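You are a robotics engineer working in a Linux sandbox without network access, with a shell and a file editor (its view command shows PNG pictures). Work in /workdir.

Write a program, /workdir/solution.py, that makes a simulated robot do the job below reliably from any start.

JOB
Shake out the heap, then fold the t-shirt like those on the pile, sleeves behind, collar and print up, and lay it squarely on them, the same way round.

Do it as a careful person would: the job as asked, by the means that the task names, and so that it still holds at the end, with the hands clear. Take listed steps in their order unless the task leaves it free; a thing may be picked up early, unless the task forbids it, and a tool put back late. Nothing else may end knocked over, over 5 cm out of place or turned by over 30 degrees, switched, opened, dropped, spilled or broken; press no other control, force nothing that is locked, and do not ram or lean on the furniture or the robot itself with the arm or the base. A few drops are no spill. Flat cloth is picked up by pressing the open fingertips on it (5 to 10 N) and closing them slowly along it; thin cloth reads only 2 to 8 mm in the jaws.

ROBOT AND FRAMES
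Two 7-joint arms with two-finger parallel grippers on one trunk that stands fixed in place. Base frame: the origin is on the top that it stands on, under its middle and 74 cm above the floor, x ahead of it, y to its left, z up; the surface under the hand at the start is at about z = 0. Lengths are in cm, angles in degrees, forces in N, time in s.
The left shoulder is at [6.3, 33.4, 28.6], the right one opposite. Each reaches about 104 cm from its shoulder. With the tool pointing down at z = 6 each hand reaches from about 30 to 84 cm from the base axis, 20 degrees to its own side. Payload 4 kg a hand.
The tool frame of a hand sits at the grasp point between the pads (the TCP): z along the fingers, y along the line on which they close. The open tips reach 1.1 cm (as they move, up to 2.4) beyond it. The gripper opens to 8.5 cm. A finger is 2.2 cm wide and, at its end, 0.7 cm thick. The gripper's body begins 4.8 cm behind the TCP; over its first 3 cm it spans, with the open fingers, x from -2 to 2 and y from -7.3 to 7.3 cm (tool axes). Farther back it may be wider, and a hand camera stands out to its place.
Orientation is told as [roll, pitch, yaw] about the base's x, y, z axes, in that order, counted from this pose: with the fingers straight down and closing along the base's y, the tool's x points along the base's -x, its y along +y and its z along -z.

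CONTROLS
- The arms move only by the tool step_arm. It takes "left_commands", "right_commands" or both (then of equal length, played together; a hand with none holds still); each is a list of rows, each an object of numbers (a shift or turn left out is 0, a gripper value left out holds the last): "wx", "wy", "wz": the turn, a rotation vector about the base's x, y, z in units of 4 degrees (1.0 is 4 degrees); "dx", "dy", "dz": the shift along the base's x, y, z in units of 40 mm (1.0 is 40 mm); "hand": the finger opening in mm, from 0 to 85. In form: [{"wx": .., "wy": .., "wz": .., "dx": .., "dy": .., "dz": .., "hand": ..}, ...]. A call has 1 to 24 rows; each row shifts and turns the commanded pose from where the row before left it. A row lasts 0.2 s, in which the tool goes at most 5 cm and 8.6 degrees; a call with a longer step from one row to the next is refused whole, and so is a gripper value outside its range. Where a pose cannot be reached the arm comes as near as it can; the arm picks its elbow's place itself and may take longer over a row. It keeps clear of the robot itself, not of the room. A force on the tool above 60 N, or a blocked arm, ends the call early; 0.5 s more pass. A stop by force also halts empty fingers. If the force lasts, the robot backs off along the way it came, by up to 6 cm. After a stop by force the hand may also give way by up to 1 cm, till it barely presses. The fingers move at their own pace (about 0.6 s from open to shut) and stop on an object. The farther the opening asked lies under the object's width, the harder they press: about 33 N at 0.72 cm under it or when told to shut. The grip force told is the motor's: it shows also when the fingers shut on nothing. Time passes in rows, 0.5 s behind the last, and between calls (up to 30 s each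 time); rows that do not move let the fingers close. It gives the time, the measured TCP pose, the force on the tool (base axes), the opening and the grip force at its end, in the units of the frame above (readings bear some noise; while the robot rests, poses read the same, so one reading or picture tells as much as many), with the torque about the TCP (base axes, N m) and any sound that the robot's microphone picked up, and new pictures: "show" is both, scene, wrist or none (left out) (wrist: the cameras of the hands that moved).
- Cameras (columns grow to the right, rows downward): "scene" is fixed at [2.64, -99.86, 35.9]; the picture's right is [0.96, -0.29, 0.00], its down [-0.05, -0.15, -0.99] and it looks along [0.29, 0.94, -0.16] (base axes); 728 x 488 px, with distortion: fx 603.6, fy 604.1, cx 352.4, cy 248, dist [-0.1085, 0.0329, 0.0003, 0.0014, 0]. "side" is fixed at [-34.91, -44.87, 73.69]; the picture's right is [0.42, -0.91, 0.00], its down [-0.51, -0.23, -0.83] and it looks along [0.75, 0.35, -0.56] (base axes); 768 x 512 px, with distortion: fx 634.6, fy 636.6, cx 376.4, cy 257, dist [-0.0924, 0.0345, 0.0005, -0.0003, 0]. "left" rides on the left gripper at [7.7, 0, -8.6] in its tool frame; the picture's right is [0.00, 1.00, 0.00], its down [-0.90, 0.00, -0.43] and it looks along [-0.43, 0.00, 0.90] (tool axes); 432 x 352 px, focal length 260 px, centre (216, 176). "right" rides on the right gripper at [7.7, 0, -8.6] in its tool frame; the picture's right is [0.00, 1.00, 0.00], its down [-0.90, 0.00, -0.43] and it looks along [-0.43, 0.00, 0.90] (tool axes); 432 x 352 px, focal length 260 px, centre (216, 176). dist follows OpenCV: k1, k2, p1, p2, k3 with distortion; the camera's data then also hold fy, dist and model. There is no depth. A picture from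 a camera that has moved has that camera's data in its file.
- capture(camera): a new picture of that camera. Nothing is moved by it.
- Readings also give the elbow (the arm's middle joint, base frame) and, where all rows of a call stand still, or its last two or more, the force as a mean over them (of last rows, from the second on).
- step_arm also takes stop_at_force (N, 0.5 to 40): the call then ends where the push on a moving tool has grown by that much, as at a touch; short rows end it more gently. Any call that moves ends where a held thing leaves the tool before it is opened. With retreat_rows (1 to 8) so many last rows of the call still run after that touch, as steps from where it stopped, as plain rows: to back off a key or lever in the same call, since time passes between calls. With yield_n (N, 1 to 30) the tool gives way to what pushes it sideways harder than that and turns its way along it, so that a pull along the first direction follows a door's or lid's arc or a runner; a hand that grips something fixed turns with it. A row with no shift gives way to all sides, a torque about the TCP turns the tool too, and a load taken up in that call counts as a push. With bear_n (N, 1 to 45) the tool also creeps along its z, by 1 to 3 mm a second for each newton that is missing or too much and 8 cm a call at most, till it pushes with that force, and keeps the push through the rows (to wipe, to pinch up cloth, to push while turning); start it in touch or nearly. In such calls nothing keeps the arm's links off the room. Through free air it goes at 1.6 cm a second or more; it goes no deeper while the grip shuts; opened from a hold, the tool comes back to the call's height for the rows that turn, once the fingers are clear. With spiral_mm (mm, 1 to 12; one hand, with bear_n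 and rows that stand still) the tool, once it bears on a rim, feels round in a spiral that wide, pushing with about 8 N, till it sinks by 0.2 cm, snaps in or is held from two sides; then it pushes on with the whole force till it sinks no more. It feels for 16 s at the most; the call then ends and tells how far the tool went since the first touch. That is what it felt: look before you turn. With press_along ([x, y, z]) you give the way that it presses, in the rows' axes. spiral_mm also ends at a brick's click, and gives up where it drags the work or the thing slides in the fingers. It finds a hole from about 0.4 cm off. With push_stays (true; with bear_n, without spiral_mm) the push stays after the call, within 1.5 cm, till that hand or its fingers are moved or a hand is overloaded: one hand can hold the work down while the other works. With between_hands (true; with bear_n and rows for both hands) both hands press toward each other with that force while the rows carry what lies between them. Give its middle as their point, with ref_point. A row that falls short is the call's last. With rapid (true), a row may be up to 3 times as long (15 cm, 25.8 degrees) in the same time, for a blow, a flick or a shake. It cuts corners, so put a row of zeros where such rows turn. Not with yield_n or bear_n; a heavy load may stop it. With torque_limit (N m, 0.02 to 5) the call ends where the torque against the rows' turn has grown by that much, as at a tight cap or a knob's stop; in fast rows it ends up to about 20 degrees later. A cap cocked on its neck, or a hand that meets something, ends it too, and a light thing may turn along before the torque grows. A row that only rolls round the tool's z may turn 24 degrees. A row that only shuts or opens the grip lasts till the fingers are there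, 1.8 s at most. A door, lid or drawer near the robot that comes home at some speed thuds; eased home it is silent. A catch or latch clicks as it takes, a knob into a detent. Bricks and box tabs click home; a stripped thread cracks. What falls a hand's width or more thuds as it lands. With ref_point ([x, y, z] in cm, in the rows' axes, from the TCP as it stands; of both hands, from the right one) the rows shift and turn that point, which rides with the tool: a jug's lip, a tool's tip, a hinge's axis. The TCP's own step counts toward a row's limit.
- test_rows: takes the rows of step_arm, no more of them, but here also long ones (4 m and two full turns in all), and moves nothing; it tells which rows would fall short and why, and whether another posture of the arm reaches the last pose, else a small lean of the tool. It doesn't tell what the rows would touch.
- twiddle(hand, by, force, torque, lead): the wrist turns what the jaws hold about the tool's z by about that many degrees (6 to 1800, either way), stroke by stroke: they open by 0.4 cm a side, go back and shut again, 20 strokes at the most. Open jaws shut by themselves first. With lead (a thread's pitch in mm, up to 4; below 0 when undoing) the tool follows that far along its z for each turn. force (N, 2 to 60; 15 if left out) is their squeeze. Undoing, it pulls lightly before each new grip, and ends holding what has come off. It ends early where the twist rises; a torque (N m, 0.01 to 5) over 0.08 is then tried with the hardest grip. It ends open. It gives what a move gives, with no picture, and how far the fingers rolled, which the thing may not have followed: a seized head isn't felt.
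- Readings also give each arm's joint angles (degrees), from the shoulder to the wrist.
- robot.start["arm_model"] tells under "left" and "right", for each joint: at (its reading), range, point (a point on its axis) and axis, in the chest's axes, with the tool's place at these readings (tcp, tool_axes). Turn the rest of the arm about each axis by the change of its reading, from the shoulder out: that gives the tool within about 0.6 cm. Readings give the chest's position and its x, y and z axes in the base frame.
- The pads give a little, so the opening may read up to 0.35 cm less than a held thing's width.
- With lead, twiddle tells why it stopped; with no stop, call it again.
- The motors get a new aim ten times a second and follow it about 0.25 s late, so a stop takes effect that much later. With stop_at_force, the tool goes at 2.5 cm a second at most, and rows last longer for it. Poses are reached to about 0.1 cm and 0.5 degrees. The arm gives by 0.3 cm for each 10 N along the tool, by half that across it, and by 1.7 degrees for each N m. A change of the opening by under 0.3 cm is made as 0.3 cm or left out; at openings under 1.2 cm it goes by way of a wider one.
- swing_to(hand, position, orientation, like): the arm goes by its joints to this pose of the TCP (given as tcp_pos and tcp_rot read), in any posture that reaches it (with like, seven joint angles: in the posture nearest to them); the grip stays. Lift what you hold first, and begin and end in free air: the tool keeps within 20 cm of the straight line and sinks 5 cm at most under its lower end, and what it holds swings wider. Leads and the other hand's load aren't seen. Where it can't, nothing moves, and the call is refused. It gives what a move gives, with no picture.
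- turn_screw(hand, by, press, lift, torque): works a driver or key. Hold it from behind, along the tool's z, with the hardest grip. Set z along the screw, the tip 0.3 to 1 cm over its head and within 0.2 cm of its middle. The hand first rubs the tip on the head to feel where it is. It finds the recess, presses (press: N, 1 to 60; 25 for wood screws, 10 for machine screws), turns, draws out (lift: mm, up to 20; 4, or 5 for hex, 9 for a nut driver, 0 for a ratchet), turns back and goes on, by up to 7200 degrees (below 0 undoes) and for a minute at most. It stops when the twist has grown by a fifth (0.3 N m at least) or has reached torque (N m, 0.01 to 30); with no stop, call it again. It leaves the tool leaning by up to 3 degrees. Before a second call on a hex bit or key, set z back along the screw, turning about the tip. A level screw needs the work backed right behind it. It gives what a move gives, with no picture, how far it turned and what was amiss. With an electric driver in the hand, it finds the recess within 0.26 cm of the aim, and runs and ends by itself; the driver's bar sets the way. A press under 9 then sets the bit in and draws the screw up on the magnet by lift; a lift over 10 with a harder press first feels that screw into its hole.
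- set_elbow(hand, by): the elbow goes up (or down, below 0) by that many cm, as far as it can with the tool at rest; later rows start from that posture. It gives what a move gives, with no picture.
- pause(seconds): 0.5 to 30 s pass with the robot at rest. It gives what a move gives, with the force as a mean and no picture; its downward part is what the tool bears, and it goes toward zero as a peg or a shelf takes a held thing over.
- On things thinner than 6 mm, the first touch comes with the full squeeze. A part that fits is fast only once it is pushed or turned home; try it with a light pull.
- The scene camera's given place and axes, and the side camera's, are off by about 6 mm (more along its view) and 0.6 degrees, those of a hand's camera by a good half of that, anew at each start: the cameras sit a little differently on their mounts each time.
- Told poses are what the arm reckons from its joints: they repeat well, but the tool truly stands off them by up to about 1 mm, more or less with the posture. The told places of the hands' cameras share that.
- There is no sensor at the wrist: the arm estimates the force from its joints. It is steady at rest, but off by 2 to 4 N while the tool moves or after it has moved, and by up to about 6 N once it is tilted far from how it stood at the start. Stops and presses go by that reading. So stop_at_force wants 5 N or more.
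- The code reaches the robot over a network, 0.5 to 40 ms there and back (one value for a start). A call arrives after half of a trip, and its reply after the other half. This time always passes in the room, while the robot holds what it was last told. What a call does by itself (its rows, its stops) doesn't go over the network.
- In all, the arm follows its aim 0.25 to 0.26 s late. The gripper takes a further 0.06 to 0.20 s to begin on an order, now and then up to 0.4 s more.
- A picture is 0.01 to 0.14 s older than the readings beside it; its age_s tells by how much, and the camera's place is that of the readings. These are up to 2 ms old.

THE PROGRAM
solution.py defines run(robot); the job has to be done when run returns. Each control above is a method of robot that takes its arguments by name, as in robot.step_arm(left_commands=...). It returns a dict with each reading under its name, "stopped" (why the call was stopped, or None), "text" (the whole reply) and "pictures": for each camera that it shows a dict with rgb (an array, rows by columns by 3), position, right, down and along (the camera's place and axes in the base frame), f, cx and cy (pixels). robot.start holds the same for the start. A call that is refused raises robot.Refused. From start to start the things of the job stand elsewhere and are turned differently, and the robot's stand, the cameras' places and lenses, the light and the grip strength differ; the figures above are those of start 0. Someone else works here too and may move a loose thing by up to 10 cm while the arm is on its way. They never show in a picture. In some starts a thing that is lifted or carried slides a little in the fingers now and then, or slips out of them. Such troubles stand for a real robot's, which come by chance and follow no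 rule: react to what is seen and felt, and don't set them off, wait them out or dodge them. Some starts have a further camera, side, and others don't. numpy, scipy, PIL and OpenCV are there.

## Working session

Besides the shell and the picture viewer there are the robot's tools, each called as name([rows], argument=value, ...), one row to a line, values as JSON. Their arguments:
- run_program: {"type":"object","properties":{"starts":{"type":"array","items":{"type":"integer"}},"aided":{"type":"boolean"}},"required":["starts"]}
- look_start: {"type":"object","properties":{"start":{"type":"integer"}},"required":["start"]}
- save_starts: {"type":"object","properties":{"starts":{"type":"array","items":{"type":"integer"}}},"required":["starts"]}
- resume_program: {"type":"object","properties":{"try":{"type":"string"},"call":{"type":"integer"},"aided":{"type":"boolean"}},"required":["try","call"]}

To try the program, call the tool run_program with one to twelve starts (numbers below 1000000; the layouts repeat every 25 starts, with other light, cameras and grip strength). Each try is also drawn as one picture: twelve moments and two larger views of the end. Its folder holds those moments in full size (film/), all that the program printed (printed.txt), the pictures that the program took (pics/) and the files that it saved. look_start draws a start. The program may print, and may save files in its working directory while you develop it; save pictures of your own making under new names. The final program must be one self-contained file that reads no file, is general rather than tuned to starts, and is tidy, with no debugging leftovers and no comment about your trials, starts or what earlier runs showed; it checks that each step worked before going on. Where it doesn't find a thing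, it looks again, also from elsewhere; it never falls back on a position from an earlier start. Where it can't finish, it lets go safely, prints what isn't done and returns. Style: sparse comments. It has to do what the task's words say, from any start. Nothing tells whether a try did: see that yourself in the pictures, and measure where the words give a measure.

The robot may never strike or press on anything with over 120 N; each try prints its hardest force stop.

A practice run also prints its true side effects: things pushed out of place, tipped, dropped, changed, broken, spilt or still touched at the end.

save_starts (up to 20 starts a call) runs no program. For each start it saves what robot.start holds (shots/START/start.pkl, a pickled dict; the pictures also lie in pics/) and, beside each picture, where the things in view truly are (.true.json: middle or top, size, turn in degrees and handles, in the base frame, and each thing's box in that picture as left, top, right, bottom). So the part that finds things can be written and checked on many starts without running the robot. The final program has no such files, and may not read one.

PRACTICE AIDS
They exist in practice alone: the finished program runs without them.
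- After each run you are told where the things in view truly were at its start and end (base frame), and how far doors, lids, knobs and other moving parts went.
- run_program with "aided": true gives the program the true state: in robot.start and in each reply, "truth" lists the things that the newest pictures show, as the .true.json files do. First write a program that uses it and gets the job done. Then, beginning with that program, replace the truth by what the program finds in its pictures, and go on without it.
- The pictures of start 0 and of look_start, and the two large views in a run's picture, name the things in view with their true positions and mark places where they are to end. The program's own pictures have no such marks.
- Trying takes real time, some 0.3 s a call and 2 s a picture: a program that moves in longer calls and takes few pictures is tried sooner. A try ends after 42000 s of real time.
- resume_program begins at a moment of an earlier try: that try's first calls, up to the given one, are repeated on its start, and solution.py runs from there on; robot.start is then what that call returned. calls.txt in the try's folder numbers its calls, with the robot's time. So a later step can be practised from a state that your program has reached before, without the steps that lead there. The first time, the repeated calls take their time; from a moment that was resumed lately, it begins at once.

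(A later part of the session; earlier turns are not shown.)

```bash
cd /workdir && wc -l src/*.py && cat src/g_hands.py
```

```text
  302 src/a_core.py
  208 src/b_motion.py
  255 src/c_vision.py
  145 src/d_shape.py
  149 src/e_look.py
  129 src/f_plan.py
  104 src/f_transfer.py
   77 src/g_hands.py
  471 src/h_job.py
   85 src/z_dev.py
 1925 total


# ---------------------------------------------------------------- handling cloth

class Hands:
    """Pinches, carries and lets go."""

    def __init__(self, rig, eyes):
        self.rig, self.eyes = rig, eyes

    def approach(self, ways, shape=None, opening=35):
        self.rig.bring({h: np.vstack([lifted(w[0], HOVER), w]) for h, w in in_rows(ways).items()}, opening)
        if shape:
            self.eyes.confirm(shape, ways)

    def pinch(self, ways, least=0.06):
        rig = self.rig
        down = in_rows({h: rig.from_here(h, w[0]) for h, w in ways.items()}, 2.5)
        rig.play({h: rig.rows(w) for h, w in down.items()}, stop_at_force=15)
        if any(np.linalg.norm(rig.now(h)[:3] - w[0, :3]) > 2.5 for h, w in ways.items()):
            raise Trouble("a hand did not get down to the cloth")
        rig.play({h: [{}, {}, {"hand": 0}] for h in ways}, bear_n=7, press_along=[0, 0, -1])
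        self.check(ways, least)

    def check(self, hands, least=0.06):
        for hand in hands:
            if self.rig.width(hand) < least:
                raise Trouble(f"the {hand} hand holds too little cloth")

    def carry(self, ways, part=slice(1, None), step=4.8):
        self.rig.follow({h: w[part] for h, w in ways.items()}, step)

    def turn_over(self, ways, step):
        """Turns cloth over along arcs; lays it back if a hand loses it on the way up."""
        self.pinch(ways)
        self.carry(ways, slice(1, 3), step)
        held = all(map(self.rig.holds, ways))
        self.carry(ways if held else {h: [w[1], lifted(w[0], 1)] for h, w in ways.items()}, slice(3 * held, None), step)
        self.release(ways)
        if not held:
            raise Trouble("the cloth slipped out")

    def stretch(self, most):
        """Draws the hands apart till the cloth is taut, and eases it again."""
        left, right = (self.rig.now(h)[:2] for h in HANDS)
        gain = (most - np.linalg.norm(left - right)) / 2
        out = {h: s * np.r_[unit(left - right), 0, 0, 0, 0] for h, s in zip(HANDS, (1, -1))}
        if gain > 0.5:
            ways = in_rows({h: [self.rig.now(h), self.rig.now(h) + gain * d] for h, d in out.items()}, 1.0)
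            if self.rig.play({h: self.rig.rows(w) for h, w in ways.items()}, stop_at_force=7):
                self.rig.follow({h: self.rig.now(h) - EASE * d for h, d in out.items()})

    def shake(self):
        rows = [{"dz": z} for z in (-1.8, 0, 1.8, 0)] * 2
        self.rig.play({h: rows for h in HANDS}, rapid=True)

    def release(self, hands, opening=30, away=None):
        self.rig.play({h: [{"hand": opening}] for h in hands})
        self.rig.follow(away or {h: lifted(self.rig.now(h), HOVER) for h in hands})

    def let_go(self):
        """Sets down whatever the hands hold, opens them and lifts them clear."""
        rig = self.rig
        rig.settle()
        holding = [h for h in HANDS if rig.holds(h)]
        drop = min([rig.now(h)[2] - 6 for h in holding], default=0)
        for drop in np.arange(drop, 2, -4):
            ways = in_rows({h: [rig.now(h), lifted(rig.now(h), -drop * (h in holding))] for h in HANDS}, 2.0)
            if rig.room.spare(ways) > -1.5:
                rig.play({h: rig.rows(ways[h]) for h in holding}, stop_at_force=10)
                break
        shut = [h for h in HANDS if rig.width(h) < 2.5 or h in holding]
        if shut:
            rig.play({h: [{"hand": max(35, 10 * rig.width(h) + 20)}] for h in shut})
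        low = [h for h in HANDS if rig.now(h)[2] < 12]
        if low:
            rig.play({h: [{"dz": 0.8}] * 3 for h in low})
```

```bash
cd /workdir && cat src/h_job.py
```

```text
# ---------------------------------------------------------------- the moves, as tracks

SLEEVE_GRIP = (14.0, 17.0)
SIDE_LINES = (-1.0, 0.35)  # narrower at the hem, where the flaps loosen while the shirt hangs
FOLD_GRIP, FOLD_DEPTH, FOLD_OPENING = 6.5, 1.4, 45
SUN_TO_COLLAR = 13.9
AIM = (-0.2, 0.3)  # makes up for how the cloth falls from the fingers
ALL_LAYERS = 0.5  # what the jaws read when they hold the flaps too
MOST_MOVES = 50


def line_of(p, q, frame):
    """The middle of two pinches, the bearing across them, that bearing turned to the frame's, and their distance."""
    angle = bearing(p - q) - 90
    return (p + q) / 2, angle, angle + wrap(frame.angle - angle), np.linalg.norm(p - q)


def hem_tracks(p, q, inward, frame):
    """Lifts the shirt by its hem till it hangs free, and draws it down onto the frame; p ends on the frame's left."""
    middle, start, end, span = line_of(p, q, frame)
    peeled, top = middle + 8 * inward, frame.world((27.5, 0))
    down = [(frame.world((u, 0)), end, span + 1.5, z) for u, z in ((27.5, 47), (13.5, 34), (-1.5, 19), (-13.5, 7), (-18.5, 3))]
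    return held_line((middle, start, span, PINCH_Z), (peeled, start, span + 1.5, 16),
                     ((peeled + top) / 2, (start + end) / 2, span + 1.5, 34), *down)


def drape(frame, angle, span, low):
    stations = ((-15, 37), (-8, 15), (3, 7), (17, 3.5)) if low else ((-15, 37), (0, 21), (17, 3.5))
    return [(frame.world((u, 0)), angle, span, z) for u, z in stations]


def tip_tracks(p, q, frame, widest, low=False):
    """Lifts the shirt by two tips, spreads it in the air and draws it down onto the frame."""
    middle, start, end, span = line_of(p, q, frame)
    top = frame.world((-15, 0))
    return held_line((middle, start, span, PINCH_Z), (middle, start, span, 14), ((middle + top) / 2, (start + end) / 2, span, 28),
                     (top, end, span, 37), *drape(frame, end, max(widest, span), low))


def side_tracks(frame, side, half, grips):
    """Turns a side in; the grips (u, v) at the hem and the sleeve are given as for the left side."""
    return [arc(frame, -90 * side, (u, side * v), (u, side * (2 * line - v)), 0.8 * (v - line), 3.3, 25)
            for (u, v), line in zip(grips, np.add(half, SIDE_LINES))]


def collar_tracks(frame, grips, pile):
    """Turns the upper half over onto the lower, so that it is as long as the shirts on the pile."""
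    line = HALF_LENGTH - pile.length - 0.6
    return [arc(frame, 180, (u, v), (2 * line - u, v), 15, 4.5, 20) for u, v in grips]


class Places:
    """Knows the frames in which a shirt can be spread, folded and taken away."""

    UNFIT = 1500

    def __init__(self, room, planner):
        self.room, self.planner, self.pile, self.half = room, planner, room.pile, room.pile.width / 2
        ground = along(mirrored([(-23, 0), (-23, 17), (3, 17), (5, 21), (12, 22), (19, 14), (23, 5), (23, 0)]), 4)
        frames = [Frame((x, y), a) for x in range(22, 56, 3) for y in range(-24, 25, 3) for a in range(75, 290, 15)]
        xy = np.array([f.world(ground) for f in frames])
        free = np.minimum(room.around(np.dstack([xy, np.zeros(xy.shape[:2])])), room.pile.distance(xy))
        free = np.minimum(free, room.table.inside(xy) - 2).min(1)
        frames = [f for f, gap in zip(frames, free) if gap > 0]
        extra = 2 * np.maximum(3 - free[free > 0], 0) ** 2
        rough = extra + sum(planner.rough(np.array([f.carry(pair) for f in frames]))
                            for pair in np.array(self.folds(Frame((0, 0), 0)))[:, :, [0, -1]])
        self.frames, self.costs = [], []
        for _ in range(min(70, len(frames))):
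            i = rough.argmin()
            self.frames.append(frames[i])
            self.costs.append(min(self.cost(frames[i]) + extra[i], self.UNFIT))
            rough += self.nearness(frames[i], frames) * (4 + self.costs[-1] / 25)
            rough[i] = np.inf
        self.costs, angles = np.array(self.costs), np.array([f.angle for f in self.frames])
        for angle in set(angles[self.costs < self.costs.min() + 500]):
            frame = self.frames[np.where(angles == angle, self.costs, np.inf).argmin()]
            grips = frame.world([(-1, -FOLD_GRIP), (-1, FOLD_GRIP)])
            transfer = Transfer(room, grips, Frame(self.pile.world((-9, 0)), self.pile.angle), self.pile.top)
            self.costs[angles == angle] += min([cost for cost, _ in transfer.plans(Transfer.GUESSES[:2])] + [400])
        self.middle = np.mean([self.frames[i].centre for i in np.argsort(self.costs)[:8]], 0)

    def folds(self, frame, margin=0.0):
        return [*(side_tracks(frame, s, self.half, [(-20 - margin, 14.8 + margin), np.add(SLEEVE_GRIP, margin)]) for s in (1, -1)),
                collar_tracks(frame, [(18.3 + margin, s * (self.half - 2)) for s in (1, -1)], self.pile)]

    def total(self, moves):
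        """The cost of some moves; infinite if there is no room for one of them."""
        total = 0
        for tracks in moves:
            total += self.planner.plan(tracks)[0] if total < np.inf else 0
        return total

    def cost(self, frame):
        """The cost of all the moves in a frame, allowing for a shirt that comes to lie a little off."""
        p, q = frame.world([(-12, 14.7), (-12, -14.7)])
        total = self.total(self.folds(frame) + [hem_tracks(p, q, frame.u, frame)])
        if total < np.inf:
            for tracks in self.folds(frame, 1.5) + self.folds(Frame(frame.world((-2, 0)), frame.angle))[:2]:
                total += min(self.planner.plan(tracks)[0], 400) / 2
        return total

    @staticmethod
    def nearness(frame, frames):
        """1 for the frames that are much like this one, else 0."""
        return np.array([np.linalg.norm(f.centre - frame.centre) < 5 and abs(wrap(f.angle - frame.angle)) < 10 for f in frames], float)

    def suits(self, frame):
        """Whether a shirt can be folded where it lies; if not, frames like this one become dearer."""
        if abs(wrap(frame.angle)) > 62 and self.total(self.folds(frame)) < np.inf:
            return True
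        self.costs += 150 * self.nearness(frame, self.frames)
        return False

    def best(self, options, most=np.inf):
        """The cheapest of options (cost, bearing, frame -> tracks) in any frame: the frame and the ways, or None."""
        order = sorted((cost + extra + (wrap(frame.angle - angle) / 14) ** 2, i, k) for k, (extra, angle, _) in enumerate(options)
                       for i, (frame, cost) in enumerate(zip(self.frames, self.costs)) if cost < most)
        least, found = np.inf, None
        for cost, i, k in order:
            if cost + 15 > least:
                break
            more, ways = self.planner.plan(options[k][2](self.frames[i]))
            if cost + more < least:
                least, found = cost + more, (self.frames[i], ways)
        return found


# ---------------------------------------------------------------- the job

class Job:
    """Looks, tells how far the shirt has come, and makes the next move."""

    def __init__(self, robot):
        self.room = Room(robot.start, find_table(list(robot.start["pictures"].values())))
        self.rig = Rig(robot, self.room)
        self.eyes, self.planner = Eyes(self.rig), Planner(self.room)
        self.hands = Hands(self.rig, self.eyes)
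        self.places = self.expected = self.frame = self.laid = self.bare = None
        self.folded, self.halved = frozenset(), False
        self.history, self.shaken = [], []

    def repeats(self, move):
        """How often this move was made since the last move of another kind."""
        return len(list(itertools.takewhile(move.__eq__, self.history[::-1])))

    def plan(self, tracks, **options):
        ways = self.planner.plan(tracks, **options)[1]
        if ways is None:
            raise Trouble("no room for the arms")
        return ways

    def expect(self, frame, points=mirrored(PATTERN)):
        self.expected = frame.world(np.array(points) * 1.05)

    def find_pile(self):
        known = self.room.pile

        def inspect(near):
            pile = (known is None or known.distance(near) < 8) and self.eyes.pile_at(near)
            return pile if pile and (known is None or known.distance(pile.centre) < 3) else None

        pile = (known and inspect(known.centre)) or self.eyes.search(inspect)
        if pile is None:
            raise Trouble("the pile was not found")
        self.room.pile = pile
        if self.places is None or np.linalg.norm(pile.centre - self.places.pile.centre) > 2:
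            self.places = Places(self.room, self.planner)

    def find_shirt(self):
        shape = self.expected is not None and self.eyes.shirt_at(self.expected, 1.5 if self.halved else 0.4)
        shape = shape or self.eyes.search(self.eyes.shirt_at, self.room.pile)
        if shape is None:
            raise Trouble("the shirt was not found")
        self.expected = shape.outline[::len(shape.outline) // 16]
        return shape

    def spread(self, shape):
        """The flat or partly folded shirt that the outline shows, or None."""
        half = self.room.pile.width / 2
        guesses = [(Frame(f.world((HALF_LENGTH, 0)), f.angle), frozenset()) for _, f, _ in shape.hems()[:2]]
        if self.frame:
            for folded in {self.folded, self.folded | {1}, self.folded | {-1}}:
                middle = self.frame.world((0, -3.8 * sum(folded)))
                guesses += [(self.frame, folded), (Frame(self.frame.centre + shape.centre - middle, self.frame.angle), folded)]
        spreads = [s for s in (Spread(shape, *guess, half) for guess in guesses) if s.good]
        return min(spreads, key=lambda s: s.misfit, default=None)

    def step(self, failures):
        """Makes one move and tells whether the job is done. After many failures in a row it starts afresh."""
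        if self.bare:
            return self.inspect()
        if self.places is None:
            self.find_pile()
        shape = self.find_shirt()
        box = self.halved_box(shape)
        if failures >= 4:
            self.frame, self.halved = None, False
            pairs = self.tip_pairs(shape)
            if failures % 2 or not self.shake_out(shape, *pairs[0]):
                self.draw(shape, pairs[0])
        elif box:
            self.stack(shape, box)
        else:
            self.fold(shape)
        return False

    def fold(self, shape):
        spread = self.spread(shape)
        self.halved = False
        self.frame, self.folded = (spread.frame, spread.folded) if spread else (None, frozenset())
        face_up = shape.chart.area(shape.sun) > 25
        if spread is None:
            self.unfold(shape, face_up)
        elif not self.folded and (face_up or not self.places.suits(self.frame)):
            hem = Frame(self.frame.world((-HALF_LENGTH, 0)), self.frame.angle)
            self.lay_by_hem(shape, hem, 2 * HALF_WIDTH, face_up) or self.unfold(shape, face_up)
        elif len(self.folded) < 2:
            self.fold_side(shape, -1 if 1 in self.folded else 1)
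        else:
            widest = max(self.frame.local(shape.outline), key=lambda uv: abs(uv[1]))
            if abs(widest[1]) > self.room.pile.width / 2 + 1.7 and self.repeats("tuck") < 3:
                self.tuck(shape, widest)
            else:
                self.fold_collar(shape)

    def unfold(self, shape, face_up):
        """Takes the hem if it shows, else two outer tips; draws the shirt into reach where need be."""
        if len(self.history) > 10 and set(self.history[-10:]) <= {"tips", "hem", "draw"} and shape.area < 1150:
            # A shirt that lies flattened from side to side comes right when it is lifted by the seam on top.
            self.history.append("lift")
            return self.drag([shape.chart.xy[shape.depth == shape.depth.max()][0]], 0)
        if self.history[-1:] == ["hem"] and self.laid and shape.area > 1050:
            # Pleats that stay when the shirt hangs by its hem fall out when it hangs by its sleeves.
            u, v = Frame(shape.centre, self.laid.angle).local(shape.outline).T
            if self.shake_out(shape, *(shape.tip(np.argmax(np.where(u > 2, s * v, -99))) for s in (1, -1))):
                return
        hems = [h for h in shape.hems() if h[0] < 4.2 and self.repeats("hem") < 3]
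        if hems and self.lay_by_hem(shape, *hems[0][1:], face_up):
            return
        pairs = self.tip_pairs(shape)
        if not any(self.shake_out(shape, *pair) for pair in pairs[:1 + 3 * max(self.repeats("draw") - 1, 0)]):
            self.draw(shape, pairs[0])

    def tip_pairs(self, shape):
        """Pairs of tips, the farthest apart first; those last that have led back to a shape like this one."""
        peaks, turn = shape.corners(30)
        doubt, rated = 0.03 * min(self.repeats("tips"), 4), []
        for i, j in itertools.combinations(peaks, 2):
            pair = shape.tip(i), shape.tip(j)
            span = np.linalg.norm(pair[0] - pair[1])
            stale = shape.area > 650 and any(abs(a - shape.area) < 60 and abs(s - span) < 7 for a, s in self.shaken[-3:])
            rated.append((span * self.rig.random.normal(1, doubt) + 0.02 * (turn[i] + turn[j]) - 25 * stale, pair))
        if not rated:
            raise Trouble("the shirt shows no tips")
        return [pair for _, pair in sorted(rated, key=lambda r: -r[0])]

    def shake_out(self, shape, p, q):
        table = self.room.table
        p, q = sorted((p, q), key=lambda xy: table.local(xy)[1])
        if self.planner.plan([t[:2] for t in tip_tracks(p, q, table, 0)])[1] is None:
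            return False
        rolled = self.repeats("tips") > 0 and shape.area < 650
        # A shirt that is wound round the line between its tips unwinds when it is drawn the right way over the table.
        back = 180 * (rolled and self.repeats("tips") % 2)
        found = self.places.best([(extra, bearing(a - b) - 90, lambda f, a=a, b=b: tip_tracks(
            *(a, b)[::-1 if back else 1], Frame(f.centre, f.angle + back), 44, rolled)) for extra, a, b in ((0, p, q), (150, q, p))])
        if found is None:
            return False
        frame, ways = Frame(found[0].centre, found[0].angle + back), found[1]
        self.history.append("tips")
        self.hands.approach(ways, shape)
        self.hands.pinch(ways)
        self.expect(frame, mirrored([(-17, 18), (18, 24)]))
        self.hands.carry(ways, slice(1, 4))
        self.hands.stretch(44)
        self.hands.shake()
        held = {h: self.rig.now(h) for h in sorted(HANDS, key=lambda h: -frame.local(self.rig.now(h))[1])}
        span = np.linalg.norm(held["left"][:2] - held["right"][:2])
        down = self.planner.plan(held_line(*drape(frame, frame.angle, span, rolled)), hands=tuple(held), held=held)[1]
        self.hands.carry(down or {h: w[4:] for h, w in ways.items()}, slice(0, None))
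        self.shaken.append((shape.area, np.linalg.norm(p - q)))
        self.hands.release(ways)
        return True

    def lay_by_hem(self, shape, hem, width, flip):
        corners = []
        for side in (1, -1):
            corner = hem.world((3, side * (width / 2 - 2)))
            corner = shape.inset(corner, side * hem.v, 1.5)
            corners.append(shape.inset(corner, -hem.u, 1.3 + 0.3 * self.repeats("hem")))
        p, q = corners[::-1] if flip else corners
        if self.planner.plan([t[:2] for t in hem_tracks(p, q, hem.u, hem)])[1] is None:
            return False
        found = self.places.best([(0, bearing(p - q) - 90, lambda f: hem_tracks(p, q, hem.u, f))], Places.UNFIT)
        if found is None:
            return False
        frame, ways = found
        self.history.append("hem")
        self.laid = None
        self.hands.approach(ways, shape)
        self.hands.pinch(ways)
        self.expect(frame)
        self.hands.carry(ways, slice(1, 4))
        self.hands.carry(ways, slice(4, None))
        self.laid = frame
        self.hands.release(ways)
        return True

    def draw(self, shape, tips):
        """Draws the shirt toward the working place: by the tip that is harder to reach, else by any part that can be."""
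        p, q = sorted(tips, key=lambda xy: -xy[1])
        middle = self.places.middle + self.rig.random.normal(0, 1.5 * min(self.repeats("draw"), 4), 2)
        reach, shift = 17 * unit(unit(p - q) + [0, 1]), middle - shape.centre
        self.history.append("draw")

        def rank(pull):
            hand, tip, target = pull
            cost = self.planner.plan([track(Frame(tip, bearing(reach)), 90, (0, 0, PINCH_Z), (0, 0, 14))], (hand,))[0]
            return np.linalg.norm(target - tip) < 6, unit(target - tip) @ unit(shape.centre - tip) > 0.5, -cost

        others = [shape.tip(i) for i in sorted(shape.corners(25)[0], key=lambda i: -shape.outline[i] @ shift)] + [shape.centre]
        pulls = [pull[1:] for pull in sorted(zip(HANDS, (p, q), (middle + reach, middle - reach)), key=rank)]
        for grip, target in pulls + [(xy, xy + shift) for xy in others]:
            far = np.linalg.norm(target - grip)
            line = track(Frame(grip, bearing(target - grip)), 0, (0, 0, PINCH_Z), *[(s * far, 0, 7) for s in (0.1, 0.5, 0.9)], (far, 0, 3.5))
            ways = self.planner.plan([line], turns=(0, 30, -30, 60, -60, 90))[1]
            if ways:
                self.hands.approach(ways, shape)
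                self.hands.pinch(ways)
                self.expected = np.vstack([self.expected + 0.3 * (target - grip), target])
                self.hands.carry(ways)
                self.hands.release(ways, 40)
                return
        raise Trouble("the shirt is out of reach")

    def turn_over(self, shape, tracks, step):
        ways = self.plan(tracks)
        self.hands.approach(ways, shape)
        self.hands.turn_over(ways, step)

    def fold_side(self, shape, side):
        frame, move = self.frame, f"side {side}"
        deeper = 0.3 * min(self.repeats(move), 2)
        corner = shape.inset(frame.world((-19, side * 13)), -frame.u, 1.9)
        corner = shape.inset(corner, side * frame.v, 1.2 + deeper)
        sleeve = shape.inset(frame.world(np.multiply(SLEEVE_GRIP, (1, side))), frame.u, 1.6 + deeper)
        self.history.append(move)
        self.turn_over(shape, side_tracks(frame, side, self.room.pile.width / 2, frame.local([corner, sleeve]) * [1, side]), 3)

    def tuck(self, shape, tip):
        """Turns in a sleeve that sticks out of a folded side."""
        self.history.append("tuck")
        half, side, u, v = self.room.pile.width / 2, np.sign(tip[1]), tip[0], abs(tip[1]) - 1.2
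        self.turn_over(shape, [arc(self.frame, -90 * side, (u, side * v), (u, side * min(2 * half - v - 3, half - 4)), 4, 4.0, 20)], 3)

    def fold_collar(self, shape):
        frame, half = self.frame, self.room.pile.width / 2
        corners = [shape.inset(frame.world((16, s * (half - 2))), s * frame.v, 2.0) for s in (1, -1)]
        corners = [shape.inset(c, frame.u, 1.7 + 0.3 * min(self.repeats("half"), 2)) for c in corners]
        self.history.append("half")
        self.halved = True
        self.turn_over(shape, collar_tracks(frame, frame.local(corners), self.room.pile), 3.5)
        self.expect(frame, mirrored([(-23, half + 1), (1, half + 1)]))

    def halved_box(self, shape):
        """The frame of the finished fold, with u toward the collar, or None if it is not like those on the pile."""
        pile, chart = self.room.pile, shape.chart
        if not (self.halved and chart.area(shape.sun) > 25):
            return None
        box, (length, width) = box_of(chart.xy[shape.mask], self.frame.angle + 180)
        if max(abs(length - pile.length), abs(width - pile.width)) > 3.5 or shape.area < 0.8 * length * width:
            return None
        # The collar may lie flipped or askew; the sides and the print tell how the shirt will lie once it has hung.
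        u = np.arange(-8.0, 6.0)
        sides = [[box.local(shape.inset(box.world((k, 8 * s)), s * box.v, 0))[1] for k in u] for s in (1, -1)]
        slope, v = np.polyfit(u, np.mean(sides, 0), 1)
        collar = box.local(chart.middle(shape.sun))[0] + SUN_TO_COLLAR
        return Frame(box.world(((collar - length / 2) / 2, v)), box.angle + np.degrees(slope))

    def stack(self, shape, box):
        """Carries the folded shirt by its fold onto the pile; failing that, to a place from which it can go on."""
        tries = self.repeats("stack")
        self.history.append("stack")
        self.find_pile()
        pile, places = self.room.pile, self.places
        bare = Survey(self.eyes, pile)
        grips = [shape.inset(box.world((-9, s * FOLD_GRIP)), -box.u, FOLD_DEPTH + 0.4 * min(tries, 2)) for s in (1, -1)]
        skew = wrap(bearing(grips[0] - grips[1]) - 90 - box.angle)
        goals = [(Frame(pile.world(box.local(np.mean(grips, 0)) + AIM), pile.angle + skew), pile.top)]
        goals += [(Frame(places.frames[i].centre, places.frames[i].angle + 180), 0.0) for i in np.argsort(places.costs)[:5]]
        for goal, level in goals:
            for _, ways in Transfer(self.room, grips, goal, level).plans():
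                try:
                    self.hands.approach(ways, shape, FOLD_OPENING)
                except NoWay:
                    continue
                if self.rig.can_follow(ways):
                    self.hands.pinch(ways, ALL_LAYERS if tries < 3 else 0.06)
                    self.hands.carry(ways, slice(1, Transfer.FREE.start), 3.5)
                    self.hands.check(ways)
                    self.bare, self.frame = bare if level else None, Frame(goal.centre, goal.angle + 180)
                    self.expect(goal, mirrored([(-3, 10), (21, 10)]))
                    self.hands.carry(ways, slice(Transfer.FREE.start, Transfer.FREE.stop + 1), 3.5)
                    self.rig.settle()
                    self.hands.carry(ways, slice(Transfer.FREE.stop + 1, -1), 2.5)
                    return self.hands.release(ways, 35, {h: w[-1] for h, w in ways.items()})
        raise Trouble("no way to the pile")

    def inspect(self):
        """Tells whether the shirt lies squarely on the pile; if it lies there badly, takes it off again."""
        spill, shift = Survey(self.eyes, self.bare.pile, self.bare).change(self.bare)
        if self.is_neat(spill, shift):
            return True
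        self.expected = None
        if spill.max() < 14 and 0.8 < shift[2] < 9 and self.repeats("off") < 3:
            self.take_off(shift[:2].clip(-4, 4))
        self.bare, self.frame, self.halved = None, None, False
        self.find_pile()
        return False

    @staticmethod
    def is_neat(spill, shift):
        """The points of the collar, which stand higher than the rest, are allowed a little more."""
        spill = spill - [0.4, 0, 0, 0]
        return (spill.max() < 2.1 and (spill[:2] + spill[2:]).max() < 2.7
                and abs(shift[0] - 0.8) < 2.4 and abs(shift[1]) < 2.0 and shift[2] > 0.8)

    def take_off(self, shift):
        """Takes the shirt by a shoulder, from which its front and back hang together."""
        pile, inward = self.room.pile, 2.5 * self.repeats("off")
        self.history.append("off")
        self.drag([pile.world(shift + (6.5 - inward, s * (6.5 - inward))) for s in (1, -1)], pile.top + 0.6)

    def drag(self, grips, level):
        """Lifts the shirt with one hand, by any of the grips, and draws it out over the working place."""
        middle, plans = self.places.middle, []
        for grip in grips:
            onward, via = unit(middle - grip + [3, 0]), self.room.passage(grip, middle)
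            stations = [(grip, level + PINCH_Z), (grip, 22), ((grip + via) / 2, 36), (via, 38),
                        (middle - 6 * onward, 36), (middle + 4 * onward, 20), (middle + 16 * onward, 5)]
            line = track(Frame((0, 0), 0), self.room.pile.angle, *[(*xy, z) for xy, z in stations])
            plans.append(self.planner.plan([line], turns=(0, 30, -30, 60, -60, 90)))
        ways = min(plans, key=lambda p: p[0])[1]
        if ways is None:
            raise Trouble("no room for the arms")
        self.hands.approach(ways)
        self.hands.pinch(ways)
        self.expected = middle + np.outer((-20, 0, 18), onward)
        self.hands.carry(ways)
        self.hands.release(ways)


def run(robot):
    job, troubles = Job(robot), []
    for hand in HANDS:
        job.rig.raise_elbow(hand)
    for _ in range(MOST_MOVES):
        try:
            if job.step(len(troubles)):
                return
            troubles = []
        except (Trouble, robot.Refused) as trouble:
            troubles.append(str(trouble))
            with contextlib.suppress(robot.Refused):
                job.hands.let_go()
            if len(troubles) > 9:
                break
    print("Not done: the shirt is not folded and on the pile.", *troubles[-1:])
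```

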